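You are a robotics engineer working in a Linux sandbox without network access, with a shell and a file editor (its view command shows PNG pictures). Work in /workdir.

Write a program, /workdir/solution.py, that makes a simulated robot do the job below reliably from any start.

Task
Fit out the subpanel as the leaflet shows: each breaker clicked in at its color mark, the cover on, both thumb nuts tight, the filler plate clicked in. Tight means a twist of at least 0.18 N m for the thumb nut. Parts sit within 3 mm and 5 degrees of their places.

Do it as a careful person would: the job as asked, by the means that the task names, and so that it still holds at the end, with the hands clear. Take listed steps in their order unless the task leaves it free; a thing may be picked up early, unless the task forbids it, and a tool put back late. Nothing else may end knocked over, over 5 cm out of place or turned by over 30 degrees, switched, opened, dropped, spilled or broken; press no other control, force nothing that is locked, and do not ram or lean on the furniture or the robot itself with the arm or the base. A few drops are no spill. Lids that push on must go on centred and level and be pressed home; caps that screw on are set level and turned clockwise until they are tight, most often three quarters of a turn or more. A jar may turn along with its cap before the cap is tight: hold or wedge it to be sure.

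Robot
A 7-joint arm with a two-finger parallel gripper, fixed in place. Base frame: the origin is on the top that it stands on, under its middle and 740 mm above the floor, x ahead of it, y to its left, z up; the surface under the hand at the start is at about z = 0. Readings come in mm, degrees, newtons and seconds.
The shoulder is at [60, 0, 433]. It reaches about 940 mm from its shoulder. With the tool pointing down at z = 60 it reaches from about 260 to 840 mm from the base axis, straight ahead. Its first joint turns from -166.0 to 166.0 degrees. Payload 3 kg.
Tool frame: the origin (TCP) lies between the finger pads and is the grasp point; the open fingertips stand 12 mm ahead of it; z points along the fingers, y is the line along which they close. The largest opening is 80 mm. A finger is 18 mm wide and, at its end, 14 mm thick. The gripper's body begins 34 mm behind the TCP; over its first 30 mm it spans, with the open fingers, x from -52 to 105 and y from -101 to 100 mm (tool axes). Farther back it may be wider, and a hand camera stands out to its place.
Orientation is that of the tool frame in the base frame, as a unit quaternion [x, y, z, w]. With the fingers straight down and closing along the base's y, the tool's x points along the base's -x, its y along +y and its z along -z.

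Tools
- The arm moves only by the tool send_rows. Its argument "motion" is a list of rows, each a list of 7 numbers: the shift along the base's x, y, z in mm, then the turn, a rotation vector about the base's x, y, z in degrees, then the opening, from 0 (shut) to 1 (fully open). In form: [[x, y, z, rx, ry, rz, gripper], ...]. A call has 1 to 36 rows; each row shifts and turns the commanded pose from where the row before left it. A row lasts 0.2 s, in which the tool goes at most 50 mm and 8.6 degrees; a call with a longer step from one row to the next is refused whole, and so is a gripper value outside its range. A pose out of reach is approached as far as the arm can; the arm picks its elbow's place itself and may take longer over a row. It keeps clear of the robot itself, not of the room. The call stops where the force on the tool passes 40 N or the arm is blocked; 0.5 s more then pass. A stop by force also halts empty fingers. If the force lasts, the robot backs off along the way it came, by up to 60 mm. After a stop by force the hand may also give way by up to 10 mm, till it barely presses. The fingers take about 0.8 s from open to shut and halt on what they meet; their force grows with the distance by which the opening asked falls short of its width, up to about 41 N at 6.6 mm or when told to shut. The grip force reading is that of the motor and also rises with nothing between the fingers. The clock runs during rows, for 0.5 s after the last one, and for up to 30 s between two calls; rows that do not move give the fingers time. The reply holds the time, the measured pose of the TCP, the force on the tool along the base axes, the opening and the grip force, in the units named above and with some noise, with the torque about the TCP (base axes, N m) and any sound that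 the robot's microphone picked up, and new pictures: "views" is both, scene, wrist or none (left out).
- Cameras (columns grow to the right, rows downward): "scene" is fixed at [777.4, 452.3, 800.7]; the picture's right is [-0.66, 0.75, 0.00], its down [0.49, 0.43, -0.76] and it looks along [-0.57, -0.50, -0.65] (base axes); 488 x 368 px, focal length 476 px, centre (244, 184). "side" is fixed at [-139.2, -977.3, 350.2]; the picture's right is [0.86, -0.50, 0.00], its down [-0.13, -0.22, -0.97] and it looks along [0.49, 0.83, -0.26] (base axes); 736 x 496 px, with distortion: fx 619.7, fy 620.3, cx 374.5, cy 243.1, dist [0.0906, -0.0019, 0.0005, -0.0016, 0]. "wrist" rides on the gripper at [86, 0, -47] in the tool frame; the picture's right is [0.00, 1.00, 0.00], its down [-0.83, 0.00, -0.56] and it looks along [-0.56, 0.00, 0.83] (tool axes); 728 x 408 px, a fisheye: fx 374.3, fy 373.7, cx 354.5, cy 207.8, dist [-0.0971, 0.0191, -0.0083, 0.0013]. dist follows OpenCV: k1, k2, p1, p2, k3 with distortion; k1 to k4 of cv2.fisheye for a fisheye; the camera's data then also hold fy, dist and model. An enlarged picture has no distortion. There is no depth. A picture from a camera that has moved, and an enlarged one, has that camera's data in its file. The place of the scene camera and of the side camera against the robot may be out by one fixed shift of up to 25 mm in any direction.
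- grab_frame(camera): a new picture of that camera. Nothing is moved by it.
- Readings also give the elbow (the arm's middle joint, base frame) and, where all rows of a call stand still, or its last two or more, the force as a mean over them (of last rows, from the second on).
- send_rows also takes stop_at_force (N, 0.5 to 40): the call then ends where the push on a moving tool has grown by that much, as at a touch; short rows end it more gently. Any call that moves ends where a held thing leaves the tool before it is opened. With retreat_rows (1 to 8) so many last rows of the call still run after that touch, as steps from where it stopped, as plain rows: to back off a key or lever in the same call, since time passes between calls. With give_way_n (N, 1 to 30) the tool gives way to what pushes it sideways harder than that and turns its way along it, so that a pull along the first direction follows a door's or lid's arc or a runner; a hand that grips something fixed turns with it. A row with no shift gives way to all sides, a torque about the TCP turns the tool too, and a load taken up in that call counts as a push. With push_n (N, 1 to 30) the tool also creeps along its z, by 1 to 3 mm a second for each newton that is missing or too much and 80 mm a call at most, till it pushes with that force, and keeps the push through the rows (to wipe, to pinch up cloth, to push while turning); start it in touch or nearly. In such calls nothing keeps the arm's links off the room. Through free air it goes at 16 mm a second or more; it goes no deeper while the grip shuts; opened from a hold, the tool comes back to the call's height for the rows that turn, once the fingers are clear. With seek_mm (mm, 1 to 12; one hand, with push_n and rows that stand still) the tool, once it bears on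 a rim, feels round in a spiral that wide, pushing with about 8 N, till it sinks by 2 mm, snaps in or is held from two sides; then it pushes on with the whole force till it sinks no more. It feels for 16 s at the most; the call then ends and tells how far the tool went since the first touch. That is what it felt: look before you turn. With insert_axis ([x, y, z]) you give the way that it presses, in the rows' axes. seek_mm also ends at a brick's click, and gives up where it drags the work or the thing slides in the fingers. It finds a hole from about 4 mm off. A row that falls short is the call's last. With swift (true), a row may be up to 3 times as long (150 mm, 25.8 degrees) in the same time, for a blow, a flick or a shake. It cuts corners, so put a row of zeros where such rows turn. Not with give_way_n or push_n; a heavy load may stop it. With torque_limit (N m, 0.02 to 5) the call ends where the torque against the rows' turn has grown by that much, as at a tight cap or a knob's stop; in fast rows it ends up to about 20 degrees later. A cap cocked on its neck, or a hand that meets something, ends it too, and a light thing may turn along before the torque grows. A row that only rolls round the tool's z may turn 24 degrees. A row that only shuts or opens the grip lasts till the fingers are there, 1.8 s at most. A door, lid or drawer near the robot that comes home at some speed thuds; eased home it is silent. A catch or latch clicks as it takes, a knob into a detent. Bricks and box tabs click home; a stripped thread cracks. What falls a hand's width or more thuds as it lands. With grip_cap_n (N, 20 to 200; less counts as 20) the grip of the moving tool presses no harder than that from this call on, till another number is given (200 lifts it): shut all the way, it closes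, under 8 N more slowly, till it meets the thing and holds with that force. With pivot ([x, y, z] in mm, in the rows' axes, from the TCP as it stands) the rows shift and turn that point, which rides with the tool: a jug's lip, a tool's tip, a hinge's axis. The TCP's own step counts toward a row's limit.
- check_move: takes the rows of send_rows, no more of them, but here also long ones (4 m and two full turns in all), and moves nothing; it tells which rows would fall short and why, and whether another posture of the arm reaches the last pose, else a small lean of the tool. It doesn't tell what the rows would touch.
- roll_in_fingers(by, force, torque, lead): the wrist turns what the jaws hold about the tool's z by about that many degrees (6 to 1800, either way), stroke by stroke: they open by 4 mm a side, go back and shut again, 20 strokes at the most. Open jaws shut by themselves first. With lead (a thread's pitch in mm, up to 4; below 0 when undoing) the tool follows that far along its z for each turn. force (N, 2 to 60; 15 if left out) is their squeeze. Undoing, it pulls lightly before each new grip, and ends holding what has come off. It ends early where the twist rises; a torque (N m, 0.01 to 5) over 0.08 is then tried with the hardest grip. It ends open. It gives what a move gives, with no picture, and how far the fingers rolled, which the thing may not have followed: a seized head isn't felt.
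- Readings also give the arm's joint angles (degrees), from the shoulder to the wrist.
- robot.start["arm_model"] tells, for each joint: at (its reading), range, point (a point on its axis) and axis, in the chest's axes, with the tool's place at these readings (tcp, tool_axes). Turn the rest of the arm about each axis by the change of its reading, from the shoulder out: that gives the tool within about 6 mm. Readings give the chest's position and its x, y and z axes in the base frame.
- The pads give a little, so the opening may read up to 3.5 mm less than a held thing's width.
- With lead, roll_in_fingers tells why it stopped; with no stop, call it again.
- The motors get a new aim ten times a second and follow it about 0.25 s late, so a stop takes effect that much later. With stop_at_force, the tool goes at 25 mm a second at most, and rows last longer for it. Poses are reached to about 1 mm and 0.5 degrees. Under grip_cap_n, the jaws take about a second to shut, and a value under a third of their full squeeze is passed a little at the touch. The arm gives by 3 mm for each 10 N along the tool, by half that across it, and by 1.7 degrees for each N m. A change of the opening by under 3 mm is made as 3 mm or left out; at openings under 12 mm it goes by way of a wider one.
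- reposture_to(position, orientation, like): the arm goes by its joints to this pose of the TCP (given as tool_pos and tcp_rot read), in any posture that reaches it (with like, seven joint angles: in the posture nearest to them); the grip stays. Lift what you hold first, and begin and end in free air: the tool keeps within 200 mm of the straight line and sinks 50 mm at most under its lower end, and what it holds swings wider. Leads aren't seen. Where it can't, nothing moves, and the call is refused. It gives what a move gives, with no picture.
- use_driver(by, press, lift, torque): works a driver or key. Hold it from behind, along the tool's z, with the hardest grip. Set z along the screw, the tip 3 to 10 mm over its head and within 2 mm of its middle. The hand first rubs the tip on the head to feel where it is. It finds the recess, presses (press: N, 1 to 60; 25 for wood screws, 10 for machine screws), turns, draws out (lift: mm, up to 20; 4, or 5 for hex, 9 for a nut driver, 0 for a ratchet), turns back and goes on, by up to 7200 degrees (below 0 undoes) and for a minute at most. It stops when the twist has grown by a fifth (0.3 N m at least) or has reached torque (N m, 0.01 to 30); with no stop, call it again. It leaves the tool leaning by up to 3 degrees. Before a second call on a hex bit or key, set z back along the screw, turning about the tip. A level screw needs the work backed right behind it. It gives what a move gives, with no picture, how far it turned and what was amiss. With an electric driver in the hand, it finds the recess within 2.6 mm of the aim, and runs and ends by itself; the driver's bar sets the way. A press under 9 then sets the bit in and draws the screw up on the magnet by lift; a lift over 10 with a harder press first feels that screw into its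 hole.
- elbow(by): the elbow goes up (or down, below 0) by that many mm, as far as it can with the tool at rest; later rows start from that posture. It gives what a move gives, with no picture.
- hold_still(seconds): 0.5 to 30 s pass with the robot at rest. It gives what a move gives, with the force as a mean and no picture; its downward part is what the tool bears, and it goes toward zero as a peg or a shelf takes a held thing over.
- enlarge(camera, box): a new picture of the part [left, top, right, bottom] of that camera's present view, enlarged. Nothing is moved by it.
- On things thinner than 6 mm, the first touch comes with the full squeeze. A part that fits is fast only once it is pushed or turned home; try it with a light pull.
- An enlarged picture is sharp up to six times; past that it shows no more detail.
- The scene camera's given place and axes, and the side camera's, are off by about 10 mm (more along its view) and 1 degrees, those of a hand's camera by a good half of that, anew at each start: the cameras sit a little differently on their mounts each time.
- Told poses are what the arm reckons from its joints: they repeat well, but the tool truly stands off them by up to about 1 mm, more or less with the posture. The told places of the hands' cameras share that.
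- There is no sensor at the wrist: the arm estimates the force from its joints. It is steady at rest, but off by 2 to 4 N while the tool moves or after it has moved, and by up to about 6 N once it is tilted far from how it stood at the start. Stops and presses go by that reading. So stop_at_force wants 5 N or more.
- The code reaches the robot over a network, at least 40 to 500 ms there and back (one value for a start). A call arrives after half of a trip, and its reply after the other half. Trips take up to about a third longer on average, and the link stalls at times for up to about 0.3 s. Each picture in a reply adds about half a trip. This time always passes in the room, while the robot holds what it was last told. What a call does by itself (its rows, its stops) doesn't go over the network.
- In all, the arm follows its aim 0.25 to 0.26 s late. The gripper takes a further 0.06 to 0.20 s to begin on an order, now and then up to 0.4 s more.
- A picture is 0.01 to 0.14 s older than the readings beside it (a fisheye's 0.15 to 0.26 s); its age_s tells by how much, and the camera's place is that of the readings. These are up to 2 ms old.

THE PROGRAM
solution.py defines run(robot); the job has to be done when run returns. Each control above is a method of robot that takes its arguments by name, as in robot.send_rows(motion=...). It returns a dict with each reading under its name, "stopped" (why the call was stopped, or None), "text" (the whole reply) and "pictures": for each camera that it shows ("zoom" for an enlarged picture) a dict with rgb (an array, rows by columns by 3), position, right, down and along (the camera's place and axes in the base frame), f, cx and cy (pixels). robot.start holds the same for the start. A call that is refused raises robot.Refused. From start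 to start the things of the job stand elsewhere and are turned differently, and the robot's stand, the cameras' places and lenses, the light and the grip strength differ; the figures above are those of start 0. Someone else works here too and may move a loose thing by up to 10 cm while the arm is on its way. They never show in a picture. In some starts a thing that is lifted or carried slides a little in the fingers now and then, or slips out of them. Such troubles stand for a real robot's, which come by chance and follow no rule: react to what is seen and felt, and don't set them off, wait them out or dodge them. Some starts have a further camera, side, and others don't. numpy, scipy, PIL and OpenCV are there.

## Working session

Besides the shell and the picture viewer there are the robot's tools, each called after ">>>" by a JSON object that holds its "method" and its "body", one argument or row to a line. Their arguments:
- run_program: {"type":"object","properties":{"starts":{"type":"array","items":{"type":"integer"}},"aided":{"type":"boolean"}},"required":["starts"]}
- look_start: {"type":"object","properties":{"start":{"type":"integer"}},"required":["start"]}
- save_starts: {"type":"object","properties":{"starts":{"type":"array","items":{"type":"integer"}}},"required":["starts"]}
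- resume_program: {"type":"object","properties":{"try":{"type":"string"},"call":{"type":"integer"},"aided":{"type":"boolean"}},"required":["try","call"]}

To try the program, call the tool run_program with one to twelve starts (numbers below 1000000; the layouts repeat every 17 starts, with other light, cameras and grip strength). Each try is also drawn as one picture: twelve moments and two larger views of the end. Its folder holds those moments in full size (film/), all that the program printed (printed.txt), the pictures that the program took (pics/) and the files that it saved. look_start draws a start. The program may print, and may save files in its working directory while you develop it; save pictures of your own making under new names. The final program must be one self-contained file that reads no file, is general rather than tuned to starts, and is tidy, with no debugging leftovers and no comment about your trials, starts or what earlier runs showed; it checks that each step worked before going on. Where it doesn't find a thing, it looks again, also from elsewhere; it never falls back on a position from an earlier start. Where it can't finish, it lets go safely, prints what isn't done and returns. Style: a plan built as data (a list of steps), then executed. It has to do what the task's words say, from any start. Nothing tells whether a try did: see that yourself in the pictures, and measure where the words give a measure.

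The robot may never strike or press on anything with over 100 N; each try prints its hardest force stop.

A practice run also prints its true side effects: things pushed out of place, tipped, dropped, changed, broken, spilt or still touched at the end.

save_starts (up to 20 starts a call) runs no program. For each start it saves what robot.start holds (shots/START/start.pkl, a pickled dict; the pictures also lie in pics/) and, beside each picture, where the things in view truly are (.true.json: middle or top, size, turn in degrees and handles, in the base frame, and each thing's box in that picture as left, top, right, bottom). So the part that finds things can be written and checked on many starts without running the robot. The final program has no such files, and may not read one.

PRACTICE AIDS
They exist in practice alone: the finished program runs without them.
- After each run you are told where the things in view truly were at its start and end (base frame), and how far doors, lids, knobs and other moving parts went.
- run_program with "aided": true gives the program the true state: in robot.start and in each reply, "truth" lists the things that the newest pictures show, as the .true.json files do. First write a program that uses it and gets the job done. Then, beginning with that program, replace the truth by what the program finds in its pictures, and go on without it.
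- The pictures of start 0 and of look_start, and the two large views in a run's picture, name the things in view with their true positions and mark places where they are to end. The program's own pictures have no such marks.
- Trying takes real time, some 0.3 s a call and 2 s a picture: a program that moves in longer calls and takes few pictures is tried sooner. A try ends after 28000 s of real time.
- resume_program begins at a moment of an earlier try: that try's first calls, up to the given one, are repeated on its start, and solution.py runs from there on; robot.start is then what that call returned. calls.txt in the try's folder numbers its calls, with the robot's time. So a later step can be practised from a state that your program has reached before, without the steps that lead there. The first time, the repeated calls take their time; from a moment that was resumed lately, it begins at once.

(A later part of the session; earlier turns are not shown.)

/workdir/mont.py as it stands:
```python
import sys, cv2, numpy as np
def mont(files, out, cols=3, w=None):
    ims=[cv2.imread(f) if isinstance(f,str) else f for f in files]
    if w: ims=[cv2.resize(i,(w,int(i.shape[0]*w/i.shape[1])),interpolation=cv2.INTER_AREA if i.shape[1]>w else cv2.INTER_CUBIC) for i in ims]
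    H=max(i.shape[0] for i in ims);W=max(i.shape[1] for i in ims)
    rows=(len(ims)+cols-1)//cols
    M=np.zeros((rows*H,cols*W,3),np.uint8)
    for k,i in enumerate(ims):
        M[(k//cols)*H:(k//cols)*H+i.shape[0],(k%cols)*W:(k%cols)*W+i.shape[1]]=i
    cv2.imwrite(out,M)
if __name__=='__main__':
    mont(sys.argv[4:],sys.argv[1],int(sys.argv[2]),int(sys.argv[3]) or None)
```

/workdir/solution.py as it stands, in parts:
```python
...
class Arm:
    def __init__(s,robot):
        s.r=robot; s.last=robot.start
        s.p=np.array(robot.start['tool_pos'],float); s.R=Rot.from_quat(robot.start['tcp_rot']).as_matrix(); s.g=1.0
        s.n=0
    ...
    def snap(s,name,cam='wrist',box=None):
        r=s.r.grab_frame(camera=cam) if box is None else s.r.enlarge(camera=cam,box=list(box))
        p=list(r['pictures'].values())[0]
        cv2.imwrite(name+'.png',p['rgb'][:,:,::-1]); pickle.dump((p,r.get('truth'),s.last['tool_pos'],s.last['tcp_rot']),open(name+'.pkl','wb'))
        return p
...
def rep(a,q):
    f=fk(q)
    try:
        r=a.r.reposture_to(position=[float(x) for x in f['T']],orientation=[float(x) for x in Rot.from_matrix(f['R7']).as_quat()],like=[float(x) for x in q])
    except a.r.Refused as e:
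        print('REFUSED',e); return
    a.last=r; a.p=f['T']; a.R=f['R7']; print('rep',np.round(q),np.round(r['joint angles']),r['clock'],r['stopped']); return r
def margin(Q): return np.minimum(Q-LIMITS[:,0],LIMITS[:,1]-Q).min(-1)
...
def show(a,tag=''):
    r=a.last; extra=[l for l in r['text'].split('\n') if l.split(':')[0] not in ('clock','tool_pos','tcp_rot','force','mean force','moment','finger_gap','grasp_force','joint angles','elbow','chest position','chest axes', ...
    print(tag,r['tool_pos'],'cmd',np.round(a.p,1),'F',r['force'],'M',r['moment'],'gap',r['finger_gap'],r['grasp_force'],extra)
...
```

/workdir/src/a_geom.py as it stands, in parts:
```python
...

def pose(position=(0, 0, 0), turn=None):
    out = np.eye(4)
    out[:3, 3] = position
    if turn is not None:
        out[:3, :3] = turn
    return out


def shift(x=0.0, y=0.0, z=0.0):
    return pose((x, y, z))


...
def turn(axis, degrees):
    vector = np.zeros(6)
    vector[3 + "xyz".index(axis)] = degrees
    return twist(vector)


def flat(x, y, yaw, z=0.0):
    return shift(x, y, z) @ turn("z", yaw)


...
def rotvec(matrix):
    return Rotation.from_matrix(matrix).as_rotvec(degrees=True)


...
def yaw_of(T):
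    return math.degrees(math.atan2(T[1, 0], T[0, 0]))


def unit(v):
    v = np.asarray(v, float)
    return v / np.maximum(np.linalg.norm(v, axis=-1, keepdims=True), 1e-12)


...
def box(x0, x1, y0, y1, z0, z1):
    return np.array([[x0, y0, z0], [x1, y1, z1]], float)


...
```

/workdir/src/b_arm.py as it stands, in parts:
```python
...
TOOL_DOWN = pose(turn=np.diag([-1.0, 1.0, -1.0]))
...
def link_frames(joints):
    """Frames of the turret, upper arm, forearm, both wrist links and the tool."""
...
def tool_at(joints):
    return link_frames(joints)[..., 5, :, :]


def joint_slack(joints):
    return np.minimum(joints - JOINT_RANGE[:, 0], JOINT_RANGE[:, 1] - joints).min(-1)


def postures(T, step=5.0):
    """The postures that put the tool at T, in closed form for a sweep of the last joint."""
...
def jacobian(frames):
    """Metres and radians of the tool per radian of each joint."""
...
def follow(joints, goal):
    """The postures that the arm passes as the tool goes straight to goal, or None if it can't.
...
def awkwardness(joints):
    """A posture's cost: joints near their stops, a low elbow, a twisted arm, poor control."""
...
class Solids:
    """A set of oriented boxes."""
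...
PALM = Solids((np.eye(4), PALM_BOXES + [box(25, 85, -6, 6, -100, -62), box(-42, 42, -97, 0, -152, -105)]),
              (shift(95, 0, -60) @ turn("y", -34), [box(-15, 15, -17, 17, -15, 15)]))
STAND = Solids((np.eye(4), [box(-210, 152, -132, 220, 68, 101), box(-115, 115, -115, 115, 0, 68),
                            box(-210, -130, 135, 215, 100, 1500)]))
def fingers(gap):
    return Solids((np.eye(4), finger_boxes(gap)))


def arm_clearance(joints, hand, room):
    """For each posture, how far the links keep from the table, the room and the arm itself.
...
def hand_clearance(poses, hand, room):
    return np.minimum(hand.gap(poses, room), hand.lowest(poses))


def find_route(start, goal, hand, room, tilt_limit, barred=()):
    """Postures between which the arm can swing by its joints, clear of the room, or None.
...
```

View /workdir/start0/pics/000_scene.png

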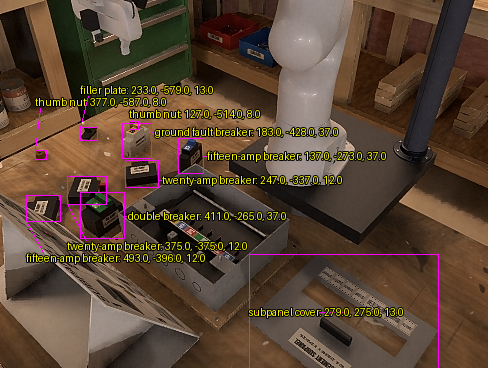

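```bash
cd /workdir && cat > t2.py <<'E'
exec(open('src/a_geom.py').read()+open('src/b_arm.py').read())
np.set_printoptions(suppress=True,linewidth=150,precision=1)
PAN=flat(310,-50,-90.2)
T=PAN@flat(0,-30,0,102)@TOOL_DOWN
q=np.array([-5.2,23.6,3.,154.3,150.7,-2.4,-63.])
print(tool_at(q),T)
for dz in range(10,120,10):
    p=follow(q,shift(z=dz)@T); print(dz,None if p is None else p[-1])
for dz in (0,30,60,90,120):
    Q=postures(shift(z=dz)@T); c=awkwardness(Q); o=np.argsort(c)[:1]
    std=np.abs(Q[:,4])<90
    print(dz,Q[o],c[o], Q[std][np.argmin(c[std])],c[std].min())
E
python3 t2.py; cat runs/008_start0/printed.txt
```

```text
[[  0.    1.    0.  280.1]
 [  1.   -0.    0.  -49.8]
 [  0.    0.   -1.  101.9]
 [  0.    0.    0.    1. ]] [[  0.    1.    0.  280. ]
 [  1.   -0.    0.  -49.9]
 [  0.    0.   -1.  102. ]
 [  0.    0.    0.    1. ]]
10 [ -7.9  21.5   5.6 155.  150.2  -4.1 -62.7]
20 [-11.3  19.5   8.9 155.6 149.8  -5.9 -62.7]
30 [-15.5  17.6  12.9 156.2 149.8  -7.7 -63.1]
40 [-20.5  15.8  17.5 156.5 150.5  -9.6 -64.3]
50 [-26.   14.1  22.4 156.7 152.1 -11.5 -66.6]
60 [-31.5  12.6  27.1 156.7 154.5 -13.3 -69.9]
70 [-36.8  10.9  31.4 156.6 157.7 -15.1 -74.1]
80 [-41.6   9.2  35.  156.5 161.4 -16.8 -78.9]
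90 None
100 None
110 None
0 [[ -5.2  23.6   3.  154.3 150.7  -2.4 -63. ]] [14.3] [-48.1  30.9  44.8 173.6  53.6 -26.7  32. ] 62.39274855472469
30 [[-15.5  17.6  12.9 156.2 149.8  -7.7 -63. ]] [22.2] [-55.1  22.6  57.8 172.9  74.7 -19.7  17. ] 61.39121662762437
rep [-73.  13.  -1. 147.   1.  20.   6.] [-71.  13.  -3. 148.   2.  20.   5.] 2.6 None
down [183.2, -428.2, 62.5] cmd [ 183.  -428.6   62.5] F [-0.5, 0.3, 0.4] M [0.05, -0.02, 0.22] gap 60.1 0.1 []
shut [183.2, -428.2, 62.6] cmd [ 183.  -428.6   62.5] F [-0.8, 0.4, 0.5] M [0.05, -0.03, 0.22] gap 41.6 40.7 []
up [183.0, -428.3, 202.5] cmd [ 183.  -428.6  202.5] F [-2.1, 0.1, -2.0] M [-0.11, -0.47, 0.35] gap 41.6 40.7 []
[ -45.   23.    0.  157. -122.    0. -193.]
REFUSED it found no way there; nothing moved
hover [279.7, -114.6, 129.1] cmd [ 279.8 -113.4  130. ] F [-1.9, -0.8, -0.4] M [0.01, -0.37, 0.1] gap 41.6 41.1 []
[-9.6, 13.5, -31.4, 174.8, -49.0, -9.5, 88.6]
in [279.6, -114.0, 115.2] cmd [ 279.8 -113.4  116. ] F [-0.6, -0.5, 0.0] M [0.25, -0.28, 0.12] gap 41.6 41.0 []
in [279.5, -113.9, 113.8] cmd [ 279.8 -113.4  114. ] F [-0.6, -0.6, -1.4] M [0.28, -0.26, 0.17] gap 41.6 41.1 []
in [279.4, -113.8, 111.2] cmd [ 279.8 -113.4  112. ] F [-1.3, 0.5, -1.3] M [0.16, -0.32, 0.19] gap 41.6 40.7 []
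in [279.7, -114.7, 109.5] cmd [ 279.8 -113.4  110. ] F [-1.5, 0.0, -0.9] M [0.2, -0.34, 0.18] gap 41.6 41.0 []
in [280.1, -114.3, 107.0] cmd [ 279.8 -113.4  108. ] F [0.3, 0.0, -1.3] M [0.27, -0.11, 0.15] gap 41.6 41.1 []
in [279.9, -114.3, 104.9] cmd [ 279.8 -113.4  106. ] F [-0.4, 0.0, -0.4] M [0.25, -0.28, 0.1] gap 41.6 41.0 []
in [279.8, -114.0, 103.4] cmd [ 279.8 -113.4  104. ] F [-1.4, -0.3, 0.3] M [0.24, -0.42, 0.18] gap 41.6 40.9 []
in [279.8, -113.9, 101.4] cmd [ 279.8 -113.4  102. ] F [-1.1, 0.0, -0.7] M [0.25, -0.37, 0.13] gap 41.6 41.0 []
in [279.9, -113.8, 98.7] cmd [ 279.8 -113.4  100. ] F [-0.5, -0.2, -1.2] M [0.24, -0.3, 0.14] gap 41.6 41.3 []
in [279.8, -113.8, 97.7] cmd [ 279.8 -113.4   98. ] F [-1.3, 0.8, -1.3] M [0.07, -0.29, 0.09] gap 41.6 41.5 []
in [279.9, -113.8, 94.8] cmd [ 279.8 -113.4   96. ] F [-1.1, 0.2, -1.4] M [0.07, -0.37, 0.11] gap 41.6 40.3 []
in [279.8, -114.0, 93.6] cmd [ 279.8 -113.4   94. ] F [0.1, 0.3, 0.4] M [-0.02, -0.2, 0.05] gap 41.6 40.3 []
in [279.7, -114.0, 91.4] cmd [ 279.8 -113.4   92. ] F [-0.9, 1.0, 0.3] M [-0.11, -0.3, 0.15] gap 41.6 40.6 []
in [280.0, -114.4, 90.5] cmd [ 279.8 -113.4   90. ] F [-2.4, 0.2, 4.9] M [-0.18, -0.54, 0.02] gap 41.6 40.4 []
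in [280.4, -114.8, 89.1] cmd [ 279.8 -113.4   88. ] F [-2.4, -0.6, 5.0] M [-0.28, -0.56, 0.07] gap 41.6 41.6 []
in [280.2, -114.5, 88.6] cmd [ 279.8 -113.4   86. ] F [-4.2, -0.1, 8.3] M [-0.31, -0.67, 0.01] gap 41.6 41.1 []
   truth {'name': 'ground fault breaker', 'centre': [284.0, -138.0, 73.0], 'yaw': -82.0, 'tilt': 70, 'foot_top_z': [48.0, 98.0]}
open [280.2, -114.5, 88.4] cmd [ 279.8 -113.4   86. ] F [-0.5, 0.4, 0.4] M [0.06, -0.24, 0.14] gap 55.6 0.1 []
   truth {'name': 'ground fault breaker', 'centre': [281.0, -134.0, 60.0], 'yaw': -178.0, 'tilt': 90, 'foot_top_z': [40.0, 81.0]}Traceback (most recent call last):
  File "/workdir/t2.py", line 12, in <module>
    print(dz,Q[o],c[o], Q[std][np.argmin(c[std])],c[std].min())
                               ~~~~~~~~~^^^^^^^^
    return _wrapfunc(a, 'argmin', axis=axis, out=out, **kwds)
    return bound(*args, **kwds)
ValueError: attempt to get argmin of an empty sequence
```

```bash
cd /workdir && cat > exp_hand.py <<'E'
import pickle, time
np.set_printoptions(suppress=True,linewidth=170,precision=1)
class Arm:
    def __init__(s,robot):
        s.r=robot; s.last=robot.start; s.aim=s.tool; s.g=min(1,s.last['finger_gap']/80) if s.last['grasp_force']<5 else 0
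    @property
    def tool(s): return pose(s.last['tool_pos'],Rotation.from_quat(s.last['tcp_rot']).as_matrix())
    @property
    def q(s): return np.array(s.last['joint angles'])
    def go(s,T=None,g=None,step=40,rstep=8,hold=0,**kw):
        T=s.aim if T is None else T
        if g is not None: s.g=g
        d=T[:3,3]-s.aim[:3,3]; rv=rotvec(T[:3,:3]@s.aim[:3,:3].T)
        n=max(1,int(math.ceil(max(np.linalg.norm(d)/step,np.linalg.norm(rv)/rstep))))
        rows=[[*map(float,d/n),*map(float,rv/n),s.g]]*n+[[0,0,0,0,0,0,s.g]]*hold
        while rows:
            s.last=s.r.send_rows(motion=rows[:36],**kw); rows=rows[36:]
            if s.last['stopped']: s.aim=s.tool; return s.last['stopped']
        s.aim=T
        if 'push_n' in kw or 'give_way_n' in kw: s.aim=s.tool
    def rep(s,q):
        T=tool_at(q)
        try:
            s.last=s.r.reposture_to(position=T[:3,3].tolist(),orientation=Rotation.from_matrix(T[:3,:3]).as_quat().tolist(),like=list(map(float,q)))
        except s.r.Refused as e:
            print('REFUSED',e,s.q,q); return False
        s.aim=T; print('   rep',q,s.q-q,s.last['clock'],s.last['stopped']); return True
    def swing(s,q,hand,room,tilt=25):
        route=find_route(s.q,q,hand,room,tilt)
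        print('route',None if route is None else len(route))
        for node in route:
            start=s.q; n=int(np.abs(node-start).max()/70)+1
            for k in range(1,n+1):
                if not s.rep(start+(node-start)*k/n): raise RuntimeError('refused')
    def show(s,tag=''):
        r=s.last; extra=[l for l in r['text'].split('\n') if l.split(':')[0] not in ('clock','tool_pos','tcp_rot','force','mean force','moment','finger_gap','grasp_force','joint angles','elbow','chest position','chest axes',"joints allow a turn about the tool's z of",'stops so far')]
        print(tag,r['clock'],r['tool_pos'],'cmd',s.aim[:3,3],'rot',rotvec(s.tool[:3,:3]@s.aim[:3,:3].T),'F',r['force'],'M',r['moment'],'gap',r['finger_gap'],r['grasp_force'],extra)
    def snap(s,name,cam='wrist',box=None):
        r=s.r.grab_frame(camera=cam) if box is None else s.r.enlarge(camera=cam,box=list(box))
        p=list(r['pictures'].values())[0]
        cv2.imwrite(name+'.png',p['rgb'][:,:,::-1]); pickle.dump((p,r.get('truth'),s.last['tool_pos'],s.last['tcp_rot']),open(name+'.pkl','wb'))
        return p
    def tr(s,name,cam='wrist'):
        for t in s.r.grab_frame(camera=cam).get('truth',[]):
            if name in t['name']: print('   truth',{k:v for k,v in t.items() if k not in('size','box')})
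def plan(chain,hand,room,near=None):
    """chain: tool poses from the hover to the deepest; returns the hover posture"""
    Q=postures(chain[-1]); c=awkwardness(Q)+np.maximum(0,30-arm_clearance(Q,hand,room))*2
    if near is not None: c=c+np.abs(Q-near).max(1)/10
    for i in np.argsort(c)[:40]:
        q=Q[i]; ok=True
        for T in chain[-2::-1]:
            p=follow(q,T)
            if p is None or joint_slack(p).min()<6 or arm_clearance(p,hand,room).min()<12: ok=False;break
            q=p[-1]
        if ok: return q,c[i]
    return None,1e9
def sidebox(c,P,h):
    d=np.array(P)-c['position']; z=d@c['along']; H,W=c['rgb'].shape[:2]
    u=c['cx']+c['f']*(d@c['right'])/z; v=c['cy']+c['f']*(d@c['down'])/z; h=h*c['f']/z
    return [max(0,int(u-h)),max(0,int(v-h)),min(W,int(u+h)),min(H,int(v+h))]
PAN=flat(310,-50,-90.2); LEAF=flat(572,-111,-89)
ROOM=STAND+Solids((PAN,[box(-135,135,-110,110,0,104),box(-160,160,-135,135,0,9)]),(LEAF@shift(0,-96,0)@turn('x',-30),[box(-210,210,0,6,0,304)]),(np.eye(4),[box(100,560,-620,-220,0,78)]))
HELD=Solids((np.eye(4),[box(-25,25,-38,38,-12,63)]))
INHAND=[150,104,560,408]
E
cat > mk.sh <<'E'
#!/bin/bash
cat src/a_geom.py src/b_arm.py exp_hand.py $1 > solution.py
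E
chmod +x mk.sh
cat > e1.py <<'E'
def fetch(a,B,slotX,tag):
    G=B@shift(z=62.5)@TOOL_DOWN
    q,c=plan([shift(z=120)@G,G],PALM+fingers(60),ROOM,a.q); a.swing(q,PALM+fingers(80),ROOM)
    a.go(shift(z=30)@G,g=.75); a.go(G,step=10,hold=2); a.show('down')
    a.go(g=0); a.show('shut')
    a.go(shift(z=130)@G,step=25,hold=2); a.show('up'); a.snap(tag+'a',box=INHAND)
    T=PAN@flat(slotX,-30,0,102)@TOOL_DOWN
    q,c=plan([shift(z=85)@T,T],PALM+fingers(42),ROOM,a.q); print(q,c); a.swing(q,PALM+fingers(42)+HELD,ROOM)
    a.go(shift(z=30)@T,step=20,hold=2); a.show('hover'); print(a.q); a.snap(tag+'b',box=[0,0,728,408]); a.snap(tag+'c',box=INHAND)
    for k in range(16):
        st=a.go(shift(z=-(2 if k else 12))@a.aim,step=2,hold=2); a.show('in')
        if st or a.last['force'][2]>33: break
    a.tr('breaker'); a.snap(tag+'d',box=INHAND)
    a.go(g=.7); a.show('open'); a.go(shift(z=80)@a.aim,hold=2); a.snap(tag+'e',box=[150,4,560,408]); a.tr('breaker')
def run(robot):
    a=Arm(robot)
    fetch(a,flat(137,-273,-75),-88.9,'b')
    fetch(a,flat(183,-428.6,-80.4),63.5,'g')
E
./mk.sh e1.py
```

```text
(no output)
```

>>> {"method": "run_program", "body": {
  "starts": [0],
  "aided": true
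}}

```text
start 0: the program crashed; ended at 54 s after 42 calls; force stops 1, the hardest at 40 N; side effects: sp bath is still touched; picture: runs/009_start0/film.png
truly, at the start (base frame, mm): subpanel cover middle [279.0, 275.0, 13.0], turned -91.0 degrees; fifteen-amp breaker middle [137.0, -273.0, 37.0], turned -75.0 degrees; twenty-amp breaker middle [247.0, -337.0, 12.0], turned -93.0 degrees; double breaker middle [411.0, -265.0, 37.0], turned -87.0 degrees; twenty-amp breaker middle [375.0, -375.0, 12.0], turned 164.0 degrees; fifteen-amp breaker middle [493.0, -396.0, 12.0], turned -10.0 degrees; ground fault breaker middle [183.0, -428.0, 37.0], turned -80.0 degrees; thumb nut middle [127.0, -514.0, 8.0], turned 18.0 degrees; thumb nut middle [377.0, -587.0, 8.0], turned 95.0 degrees; filler plate middle [233.0, -579.0, 13.0], turned 115.0 degrees
truly, at the end (base frame, mm): subpanel cover middle [279.0, 275.0, 13.0], turned -91.0 degrees; fifteen-amp breaker middle [280.0, 39.0, 77.0], turned -90.0 degrees; twenty-amp breaker middle [247.0, -337.0, 12.0], turned -93.0 degrees; double breaker middle [411.0, -265.0, 37.0], turned -87.0 degrees; twenty-amp breaker middle [375.0, -375.0, 12.0], turned 164.0 degrees; fifteen-amp breaker middle [493.0, -396.0, 12.0], turned -10.0 degrees; ground fault breaker middle [168.0, -444.0, 170.0], turned -163.0 degrees; thumb nut middle [127.0, -514.0, 8.0], turned 18.0 degrees; thumb nut middle [377.0, -587.0, 8.0], turned 95.0 degrees; filler plate middle [233.0, -579.0, 13.0], turned 115.0 degrees
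een-amp breaker', 'centre': [280.0, 39.0, 77.0], 'yaw': -90.0, 'tilt': 0, 'foot_top_z': [40.0, 114.0]}
   truth {'name': 'twenty-amp breaker', 'centre': [247.0, -337.0, 12.0], 'yaw': -93.0, 'tilt': 90, 'foot_top_z': [0.0, 25.0]}
   truth {'name': 'double breaker', 'centre': [411.0, -265.0, 37.0], 'yaw': -87.0, 'tilt': 0, 'foot_top_z': [0.0, 74.0]}
   truth {'name': 'twenty-amp breaker', 'centre': [375.0, -375.0, 12.0], 'yaw': 164.0, 'tilt': 90, 'foot_top_z': [0.0, 25.0]}
   truth {'name': 'fifteen-amp breaker', 'centre': [493.0, -396.0, 12.0], 'yaw': -10.0, 'tilt': 90, 'foot_top_z': [0.0, 25.0]}
   truth {'name': 'ground fault breaker', 'centre': [183.0, -428.0, 37.0], 'yaw': -80.0, 'tilt': 0, 'foot_top_z': [0.0, 74.0]}
route 1
   rep [-40.3  12.6  14.8 152.7  83.    1.6 -23.2] [ 0.2  0.  -0.2 -0.1  0.3  0.  -0.3] 43.0 None
   rep [-46.6  14.3 -24.4 147.   16.7  20.7  -5.7] [ 0.2 -0.  -0.2  0.   0.6  0.1 -0.3] 45.4 None
down 48.1 [182.9, -428.7, 62.5] cmd [ 183.  -428.6   62.5] rot [ 0.  -0.2 -0.2] F [-1.7, -0.4, -0.4] M [0.19, -0.57, 0.19] gap 59.6 0.0 []
shut 49.8 [183.0, -428.9, 62.5] cmd [ 183.  -428.6   62.5] rot [ 0.  -0.2 -0.2] F [-2.0, -0.3, -0.4] M [0.18, -0.62, 0.17] gap 41.6 40.7 []
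up 52.0 [183.0, -428.2, 192.1] cmd [ 183.  -428.6  192.5] rot [ 0.  -0.2 -0.2] F [-1.1, 0.5, -1.6] M [0.13, -0.14, 0.27] gap 41.6 41.2 []
[-62.8  11.7  42.8 153.3 155.9 -19.7 -87.6] 31.602076341413387
route 2
   rep [-61.9  12.1  -7.4 148.7  64.9   8.   31.4] [ 2.8  0.1 -2.9 -0.1  0.2  0.6  0.2] 54.3 None
REFUSED it found no way there; nothing moved [-59.1  12.2 -10.3 148.6  65.1   8.6  31.6] [-79.9  11.5  12.5 150.1 114.   -6.1  67.7]
Traceback (most recent call last):
  File "solution.py", line 480, in run
    fetch(a,flat(183,-428.6,-80.4),63.5,'g')
    ~~~~~^^^^^^^^^^^^^^^^^^^^^^^^^^^^^^^^^^^
  File "solution.py", line 470, in fetch
    q,c=plan([shift(z=85)@T,T],PALM+fingers(42),ROOM,a.q); print(q,c); a.swing(q,PALM+fingers(42)+HELD,ROOM)
                                                                       ~~~~~~~^^^^^^^^^^^^^^^^^^^^^^^^^^^^^^
  File "solution.py", line 431, in swing
    if not s.rep(start+(node-start)*k/n): raise RuntimeError('refused')
                                          ^^^^^^^^^^^^^^^^^^^^^^^^^^^^^
RuntimeError: refused
```

```bash
cd /workdir && grep -v "truth" runs/009_start0/printed.txt | head -60; python3 mont.py v/a.png 2 700 runs/009_start0/b{a,b,c,d,e}.png
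```

```text
route 2
   rep [ -73.6   10.5    9.1  149.3   -4.8   20.4 -136. ] [ 0.3 -0.1 -0.2  0.1  0.6 -0.3 -0.5] 2.4 None
   rep [ -84.4   12.6   19.4  148.6   47.3    5.9 -139.3] [-0.7  0.   0.5  0.1 -0.9 -0.1  0.7] 4.4 None
   rep [ -95.6   14.8   29.9  147.9   98.9   -8.3 -142.1] [ 5.9 -1.  -5.8  0.8 -2.7  1.7  3.6] 6.3 None
   rep [-106.7   17.    40.3  147.1  150.4  -22.5 -145. ] [ 0.4 -0.1 -0.5 -0.1  0.4 -0.  -0.7] 8.4 None
down 11.2 [137.3, -273.3, 62.5] cmd [ 137.  -273.    62.5] rot [0.  0.  0.1] F [-0.2, 0.1, 0.5] M [-0.01, -0.04, 0.14] gap 60.1 0.0 []
shut 12.8 [137.2, -273.3, 62.4] cmd [ 137.  -273.    62.5] rot [0.  0.  0.1] F [-0.6, 0.4, 0.2] M [-0.03, -0.07, 0.14] gap 41.6 40.4 []
up 15.0 [137.1, -272.3, 192.4] cmd [ 137.  -273.   192.5] rot [0.2 0.  0.1] F [-0.1, 0.8, -2.2] M [-0.33, -0.14, 0.1] gap 41.6 41.0 []
[-32.3   9.3  50.3 157.6 156.  -17.9 -49.3] 31.687520803397014
route 1
   rep [-72.6  12.8  48.5 152.5 153.1 -21.  -97. ] [ 0.7 -0.3 -1.   0.1  0.9  0.3 -1.5] 17.1 None
   rep [-32.3   9.3  50.3 157.6 156.  -17.9 -49.3] [ 1.6 -0.  -2.1 -0.3  1.3 -0.1 -1.8] 19.1 None
hover 20.6 [280.2, 39.1, 132.3] cmd [280.3  39.  132. ] rot [0.  0.2 0. ] F [-1.7, 0.1, -0.8] M [0.19, -0.3, -0.04] gap 41.6 40.9 []
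[  6.2  16.7  18.1 159.1 135.6  -7.2 -22.1]
in 23.1 [280.8, 38.7, 120.2] cmd [280.3  39.  120. ] rot [0.  0.2 0. ] F [0.7, 0.3, -0.7] M [-0.03, 0.05, -0.02] gap 41.6 40.6 []
in 24.3 [280.3, 39.4, 117.9] cmd [280.3  39.  118. ] rot [0.  0.2 0. ] F [-1.3, 0.4, -0.2] M [-0.13, -0.22, 0.12] gap 41.6 40.7 []
in 25.5 [280.6, 39.3, 115.9] cmd [280.3  39.  116. ] rot [0.  0.3 0. ] F [-0.8, -0.8, -1.0] M [0.0, -0.2, 0.0] gap 41.6 40.8 []
in 26.6 [280.6, 39.2, 114.4] cmd [280.3  39.  114. ] rot [0.  0.2 0. ] F [-1.4, 0.0, -0.3] M [-0.03, -0.33, 0.01] gap 41.6 40.9 []
in 27.8 [280.6, 39.2, 112.4] cmd [280.3  39.  112. ] rot [0.  0.2 0. ] F [-0.4, 0.1, 0.4] M [0.01, -0.33, 0.02] gap 41.6 40.1 []
in 29.0 [280.6, 38.8, 110.2] cmd [280.3  39.  110. ] rot [-0.2  0.3  0. ] F [-0.4, -0.9, 0.2] M [-0.07, -0.24, 0.04] gap 41.6 41.1 []
in 30.1 [280.7, 38.6, 107.8] cmd [280.3  39.  108. ] rot [-0.1  0.2  0. ] F [-0.7, 0.1, -0.3] M [-0.01, -0.33, 0.07] gap 41.6 40.4 []
in 31.3 [280.8, 38.8, 106.6] cmd [280.3  39.  106. ] rot [0.  0.3 0. ] F [-1.3, -0.4, 0.4] M [0.09, -0.32, 0.11] gap 41.6 40.6 []
in 32.5 [280.1, 38.3, 104.2] cmd [280.3  39.  104. ] rot [0. 0. 0.] F [-1.3, -1.6, 0.0] M [0.04, -0.23, 0.12] gap 41.6 40.7 []
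in 33.7 [280.1, 38.3, 103.7] cmd [280.3  39.  102. ] rot [-0.1 -0.1  0. ] F [-0.3, -0.7, -0.9] M [-0.11, -0.13, -0.03] gap 41.6 41.2 []
in 34.9 [280.1, 38.0, 102.4] cmd [280.3  39.  100. ] rot [-0.1  0.1  0. ] F [-2.0, -4.3, 25.4] M [-0.1, -1.28, -0.11] gap 41.8 41.0 ['heard: snap']
in 36.0 [280.1, 38.1, 102.4] cmd [280.3  39.   98. ] rot [-0.1  0.1  0. ] F [-1.2, -4.1, 18.7] M [-0.48, -0.45, 0.58] gap 41.8 41.3 []
in 37.0 [280.0, 38.1, 102.4] cmd [280.   38.1 102.4] rot [0. 0. 0.] F [-3.0, 2.9, 14.1] M [0.38, -0.33, -0.32] gap 41.8 41.4 ['stopped in row 3: the force on the tool passed its limit at 40 N (the readings are from after the stop); the commanded pose is now the measured one']
open 38.7 [280.1, 38.0, 102.4] cmd [280.   38.1 102.4] rot [-0.1  0.1 -0. ] F [-1.0, -1.3, -1.2] M [0.38, -0.38, 0.03] gap 55.6 0.1 []
route 1
   rep [-40.3  12.6  14.8 152.7  83.    1.6 -23.2] [ 0.2  0.  -0.2 -0.1  0.3  0.  -0.3] 43.0 None
   rep [-46.6  14.3 -24.4 147.   16.7  20.7  -5.7] [ 0.2 -0.  -0.2  0.   0.6  0.1 -0.3] 45.4 None
down 48.1 [182.9, -428.7, 62.5] cmd [ 183.  -428.6   62.5] rot [ 0.  -0.2 -0.2] F [-1.7, -0.4, -0.4] M [0.19, -0.57, 0.19] gap 59.6 0.0 []
shut 49.8 [183.0, -428.9, 62.5] cmd [ 183.  -428.6   62.5] rot [ 0.  -0.2 -0.2] F [-2.0, -0.3, -0.4] M [0.18, -0.62, 0.17] gap 41.6 40.7 []
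up 52.0 [183.0, -428.2, 192.1] cmd [ 183.  -428.6  192.5] rot [ 0.  -0.2 -0.2] F [-1.1, 0.5, -1.6] M [0.13, -0.14, 0.27] gap 41.6 41.2 []
[-62.8  11.7  42.8 153.3 155.9 -19.7 -87.6] 31.602076341413387
route 2
   rep [-61.9  12.1  -7.4 148.7  64.9   8.   31.4] [ 2.8  0.1 -2.9 -0.1  0.2  0.6  0.2] 54.3 None
REFUSED it found no way there; nothing moved [-59.1  12.2 -10.3 148.6  65.1   8.6  31.6] [-79.9  11.5  12.5 150.1 114.   -6.1  67.7]
Traceback (most recent call last):
  File "solution.py", line 480, in run
    fetch(a,flat(183,-428.6,-80.4),63.5,'g')
    ~~~~~^^^^^^^^^^^^^^^^^^^^^^^^^^^^^^^^^^^
  File "solution.py", line 470, in fetch
    q,c=plan([shift(z=85)@T,T],PALM+fingers(42),ROOM,a.q); print(q,c); a.swing(q,PALM+fingers(42)+HELD,ROOM)
                                                                       ~~~~~~~^^^^^^^^^^^^^^^^^^^^^^^^^^^^^^
  File "solution.py", line 431, in swing
    if not s.rep(start+(node-start)*k/n): raise RuntimeError('refused')
                                          ^^^^^^^^^^^^^^^^^^^^^^^^^^^^^
RuntimeError: refused
```

View /workdir/runs/009_start0/film.png

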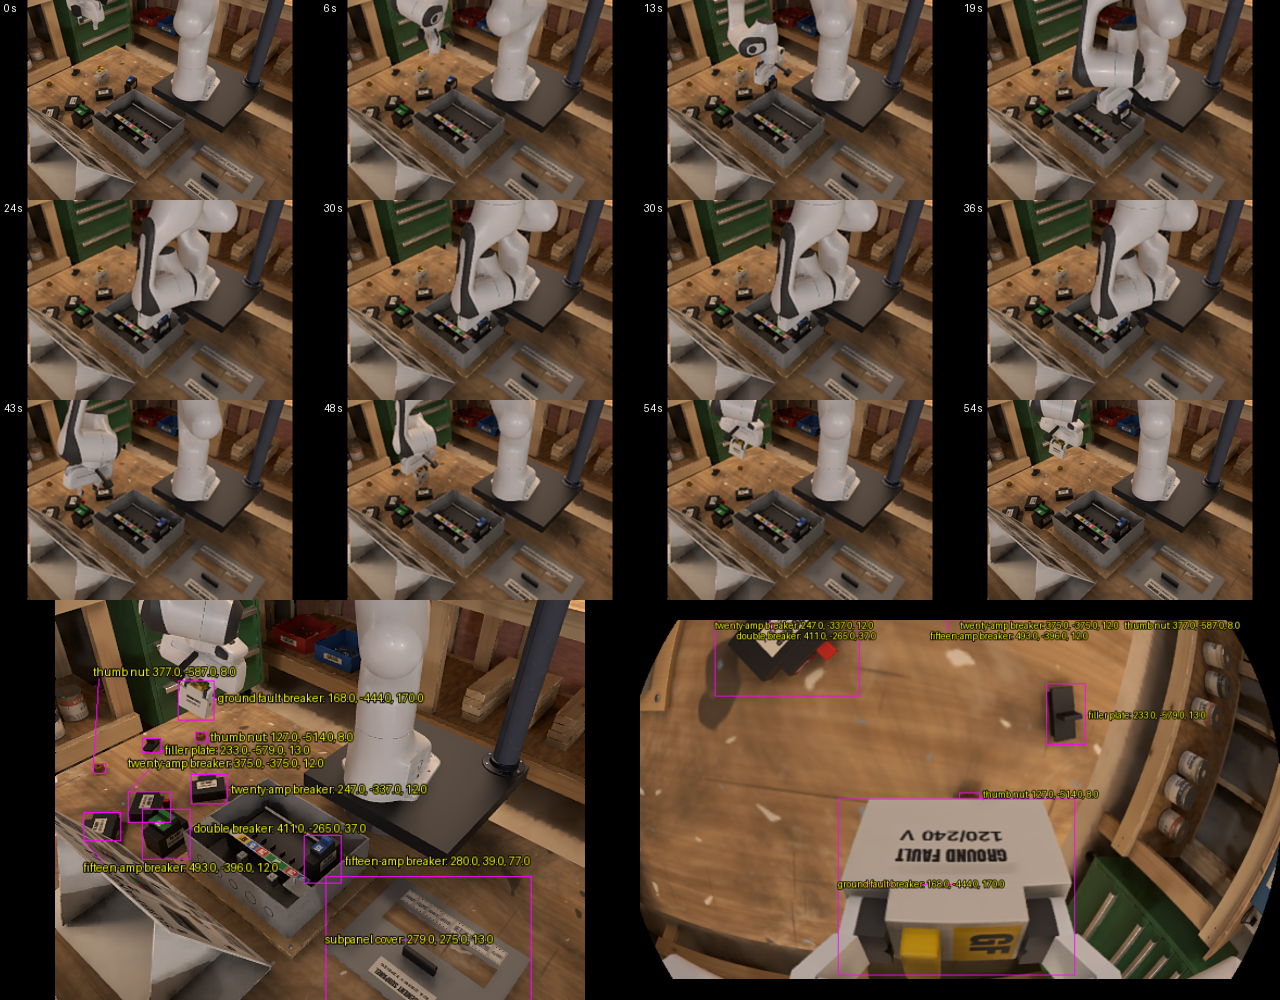

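```bash
cd /workdir && cat > t2.py <<'E'
exec(open('src/a_geom.py').read()+open('src/b_arm.py').read()+open('exp_hand.py').read())
for a,b in (([-59.1,12.2,-10.3,148.6,65.1,8.6,31.6],[-79.9,11.5,12.5,150.1,114.,-6.1,67.7]),([-71,13,-3,148,2,20,5],[-45,23,0,157,-122,0,-193]),([-84.4,12.6,19.4,148.6,47.3,5.9,-139.3],[-95.6,14.8,29.9,147.9,98.9,-8.3,-142.1])):
    P=np.linspace(a,b,6); T=tool_at(P)
    for q,t,c in zip(P,T,arm_clearance(P,PALM+fingers(42),STAND)): print(q,t[:3,3],t[:3,2].round(2),round(yaw_of(t)),round(c), np.linalg.svd(jacobian(link_frames(q)),compute_uv=False)[-1].round(3))
    print()
E
python3 t2.py; tail -5 runs/009_start0/calls.txt
```

```text
[-59.1  12.2 -10.3 148.6  65.1   8.6  31.6] [ 162.7 -438.5  194.5] [ 0.2 -0.2 -1. ] 17 125 0.069
[-63.3  12.1  -5.7 148.9  74.9   5.7  38.8] [ 152.3 -432.6  193.4] [ 0.2 -0.2 -0.9] 0 124 0.059
[-67.4  11.9  -1.2 149.2  84.7   2.7  46. ] [ 141.4 -423.   191.6] [ 0.2 -0.3 -0.9] -17 124 0.049
[-71.6  11.8   3.4 149.5  94.4  -0.2  53.3] [ 131.  -409.4  189.5] [ 0.1 -0.3 -0.9] -35 123 0.038
[-75.7  11.6   7.9 149.8 104.2  -3.2  60.5] [ 122.2 -391.9  187.1] [ 0.1 -0.3 -0.9] -52 122 0.028
[-79.9  11.5  12.5 150.1 114.   -6.1  67.7] [ 115.8 -370.9  185. ] [ 0.1 -0.3 -1. ] -70 122 0.021

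[-71.  13.  -3. 148.   2.  20.   5.] [ 178.3 -422.7  177.8] [-0.  0. -1.] 99 126 0.214
[-65.8  15.   -2.4 149.8 -22.8  16.  -34.6] [ 225.5 -391.4  159.2] [-0.1 -0.1 -1. ] 168 122 0.158
[-60.6  17.   -1.8 151.6 -47.6  12.  -74.2] [ 271.7 -340.9  140. ] [-0.1 -0.1 -1. ] -121 119 0.098
[ -55.4   19.    -1.2  153.4  -72.4    8.  -113.8] [ 303.  -270.6  121.9] [-0.1 -0.1 -1. ] -51 103 0.067
[ -50.2   21.    -0.6  155.2  -97.2    4.  -153.4] [ 307.1 -189.4  107.7] [-0.  -0.1 -1. ] 20 95 0.049
[ -45.   23.    0.  157. -122.    0. -193.] [ 279.1 -113.6  100.6] [-0.  0. -1.] 90 75 0.052

[ -84.4   12.6   19.4  148.6   47.3    5.9 -139.3] [ 224.7 -437.   200.2] [ 0.2 -0.2 -0.9] -152 125 0.084
[ -86.6   13.    21.5  148.5   57.6    3.1 -139.9] [ 208.6 -439.2  199.3] [ 0.2 -0.2 -0.9] -162 125 0.066
[ -88.9   13.5   23.6  148.3   67.9    0.2 -140.4] [ 191.1 -437.1  197.3] [ 0.2 -0.3 -0.9] -173 124 0.05
[ -91.1   13.9   25.7  148.2   78.3   -2.6 -141. ] [ 173.3 -430.3  194.4] [ 0.2 -0.3 -0.9] 177 123 0.035
[ -93.4   14.4   27.8  148.    88.6   -5.5 -141.5] [ 156.5 -418.5  190.8] [ 0.1 -0.3 -0.9] 166 121 0.021
[ -95.6   14.8   29.9  147.9   98.9   -8.3 -142.1] [ 141.9 -401.9  186.9] [ 0.1 -0.3 -0.9] 156 119 0.011

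37 48.1 s send_rows
38 49.8 s send_rows
39 52.0 s send_rows
40 52.1 s enlarge
41 54.3 s reposture_to
```

```bash
cd /workdir && cat > e2.py <<'E'
def smin(q): return np.linalg.svd(jacobian(link_frames(q)),compute_uv=False)[...,-1]
def run(robot):
    a=Arm(robot)
    B=flat(183,-428.6,-80.4)
    G=B@shift(z=62.5)@TOOL_DOWN
    q,c=plan([shift(z=120)@G,G],PALM+fingers(60),ROOM,a.q); a.swing(q,PALM+fingers(80),ROOM)
    a.go(shift(z=30)@G,g=.75); a.go(G,step=10,hold=2); a.go(g=0); a.go(shift(z=150)@G,step=25,hold=2); a.show('up')
    rng=np.random.default_rng(0); hand=PALM+fingers(42)+HELD; n=0
    while n<70:
        ang=rng.uniform(-1.6,1.6); r=rng.uniform(200,480)
        T=flat(60+r*math.cos(ang),r*math.sin(ang),rng.uniform(-180,180),rng.uniform(190,260))@TOOL_DOWN
        Q=postures(T)
        if not len(Q): continue
        Q=Q[awkwardness(Q)<45]
        if not len(Q): continue
        q=Q[rng.integers(len(Q))]
        P=np.linspace(a.q,q,40); TT=tool_at(P)
        if hand_clearance(TT,hand,ROOM).min()<20 or arm_clearance(P,hand,ROOM).min()<20 or TT[:,2,2].max()>-.85: continue
        p=TT[:,:3,3]; d=unit(p[-1]-p[0]); dev=np.linalg.norm((p-p[0])-((p-p[0])@d)[:,None]*d,axis=1).max(); sink=min(p[0,2],p[-1,2])-p[:,2].min()
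        n+=1; t0=a.last['clock']; q0=a.q
        ok=a.rep(q)
        print(n,'OK' if ok else 'NO','dq',(q-q0).round(),'dev',round(dev),'sink',round(sink),'smin end',smin(q).round(3),'path',smin(P).min().round(3),'dt',round(a.last['clock']-t0,1),'gap',a.last['finger_gap'])
    a.snap('end',box=INHAND)
E
./mk.sh e2.py
```

```text
(no output)
```

>>> {"method": "run_program", "body": {
  "starts": [0],
  "aided": true
}}

```text
start 0: the program ran to its end; ended at 354 s after 76 calls; force stops 0; side effects: none; picture: runs/010_start0/film.png
truly, at the start (base frame, mm): subpanel cover middle [279.0, 275.0, 13.0], turned -91.0 degrees; fifteen-amp breaker middle [137.0, -273.0, 37.0], turned -75.0 degrees; twenty-amp breaker middle [247.0, -337.0, 12.0], turned -93.0 degrees; double breaker middle [411.0, -265.0, 37.0], turned -87.0 degrees; twenty-amp breaker middle [375.0, -375.0, 12.0], turned 164.0 degrees; fifteen-amp breaker middle [493.0, -396.0, 12.0], turned -10.0 degrees; ground fault breaker middle [183.0, -428.0, 37.0], turned -80.0 degrees; thumb nut middle [127.0, -514.0, 8.0], turned 18.0 degrees; thumb nut middle [377.0, -587.0, 8.0], turned 95.0 degrees; filler plate middle [233.0, -579.0, 13.0], turned 115.0 degrees
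truly, at the end (base frame, mm): subpanel cover middle [279.0, 275.0, 13.0], turned -91.0 degrees; fifteen-amp breaker middle [137.0, -273.0, 37.0], turned -75.0 degrees; twenty-amp breaker middle [247.0, -337.0, 12.0], turned -93.0 degrees; double breaker middle [411.0, -265.0, 37.0], turned -87.0 degrees; twenty-amp breaker middle [375.0, -375.0, 12.0], turned 164.0 degrees; fifteen-amp breaker middle [493.0, -396.0, 12.0], turned -10.0 degrees; ground fault breaker middle [187.0, -429.0, 37.0], turned -78.0 degrees; thumb nut middle [127.0, -514.0, 8.0], turned 18.0 degrees; thumb nut middle [377.0, -587.0, 8.0], turned 95.0 degrees; filler plate middle [233.0, -579.0, 13.0], turned 115.0 degrees; subpanel leaflet middle [572.0, -111.0, 133.0], turned -89.0 degrees
truly, parts that move: cordless heat gun trigger slides from 0 (shut) to 8 (open) mm: -0 at the start, -0 to -0 on the way, -0 at the end
6  29.8 -68. ] [-2.3 -0.1  2.4 -0.2  0.6  0.3 -0.2] 282.8 None
59 OK dq [118. -29. -87. -10.  51.  -1. -46.] dev 65 sink 52 smin end 0.154 path 0.035 dt 4.1 gap 0.0
   rep [-135.7   10.6   75.   156.2  153.3  -23.2  102. ] [ 3.1 -1.1 -3.9 -0.3  2.9  0.3 -3.6] 290.5 None
60 OK dq [-196.   17.   51.    0.  148.  -53.  170.] dev 349 sink 5 smin end 0.04 path 0.008 dt 7.7 gap 0.0
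   rep [ 120.6  -20.7  -38.8  170.   -27.1   29.2 -138. ] [-2.5  0.6  3.1  0.2  3.  -0.7 -2. ] 300.6 None
61 OK dq [ 253.  -30. -110.   14. -183.   52. -236.] dev 347 sink 5 smin end 0.116 path 0.002 dt 10.1 gap 0.0
   rep [-153.6    7.9  104.7  152.9  -15.3   30.  -128. ] [ 4.6  2.7 -5.4 -0.4 -5.8  1.   4.1] 309.0 None
62 OK dq [-272.   28.  140.  -17.    9.    2.   12.] dev 215 sink 36 smin end 0.041 path 0.013 dt 8.4 gap 0.0
   rep [-145.4   14.2   72.8  153.1  -31.9   26.2  -33. ] [ 2.  -1.3 -1.5  0.1  2.6 -0.6 -1.6] 311.8 None
63 OK dq [  4.   4. -27.   1. -11.  -5.  91.] dev 9 sink 0 smin end 0.048 path 0.039 dt 2.8 gap 0.0
   rep [ 107.9  -40.2  -58.9  171.7  -51.5   44.9 -138. ] [-1.6  1.6  1.8  0.2  2.1 -1.4 -1.4] 319.7 None
64 OK dq [ 251.  -53. -130.   18.  -22.   19. -103.] dev 213 sink 14 smin end 0.104 path 0.046 dt 7.9 gap 0.0
   rep [ 115.5   15.2  -46.2  147.5 -152.7  -24.3  112. ] [ 2.3  0.5 -2.8  0.4  2.3 -0.2 -2.8] 326.3 None
65 OK dq [   9.   54.   11.  -24. -103.  -68.  251.] dev 113 sink 0 smin end 0.08 path 0.003 dt 6.6 gap 0.0
   rep [ 16.4  27.2  67.5 145.3 -49.4  33.9  82. ] [ 1.8 -1.8 -1.6  0.1  2.9 -1.3 -2. ] 330.3 None
66 OK dq [-101.   12.  117.   -3.  101.   58.  -27.] dev 68 sink 63 smin end 0.098 path 0.034 dt 4.0 gap 0.0
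   rep [  -8.5    3.9   41.7  154.    -6.6   23.2 -168. ] [-2.6  0.2  2.5 -0.  -0.5  0.1  0.7] 336.9 None
67 OK dq [ -27.  -22.  -24.    9.   40.   -9. -248.] dev 42 sink 10 smin end 0.077 path 0.073 dt 6.6 gap 0.0
   rep [   1.7  -11.8   77.7  162.4 -149.4  -23.   -83. ] [ 0.3 -0.  -0.5  0.1  0.1 -0.1 -0.5] 341.0 None
68 OK dq [  13.  -16.   33.    8. -142.  -46.   84.] dev 160 sink 0 smin end 0.035 path 0.019 dt 4.1 gap 0.0
   rep [-150.4   38.    84.3  148.5  -59.5   45.2 -203. ] [-0.   0.3  0.1  0.  -0.2  0.4  0.1] 346.3 None
69 OK dq [-152.   50.    7.  -14.   90.   68. -120.] dev 332 sink 5 smin end 0.116 path 0.013 dt 5.3 gap 0.0
   rep [-48.9 -15.5  83.8 152.2  29.1  33.   72. ] [ 0.2  0.7 -0.4  0.1 -1.  -0.3  0.5] 353.6 None
70 OK dq [102. -54.  -1.   4.  89. -13. 275.] dev 99 sink 1 smin end 0.054 path 0.013 dt 7.3 gap 0.0
```

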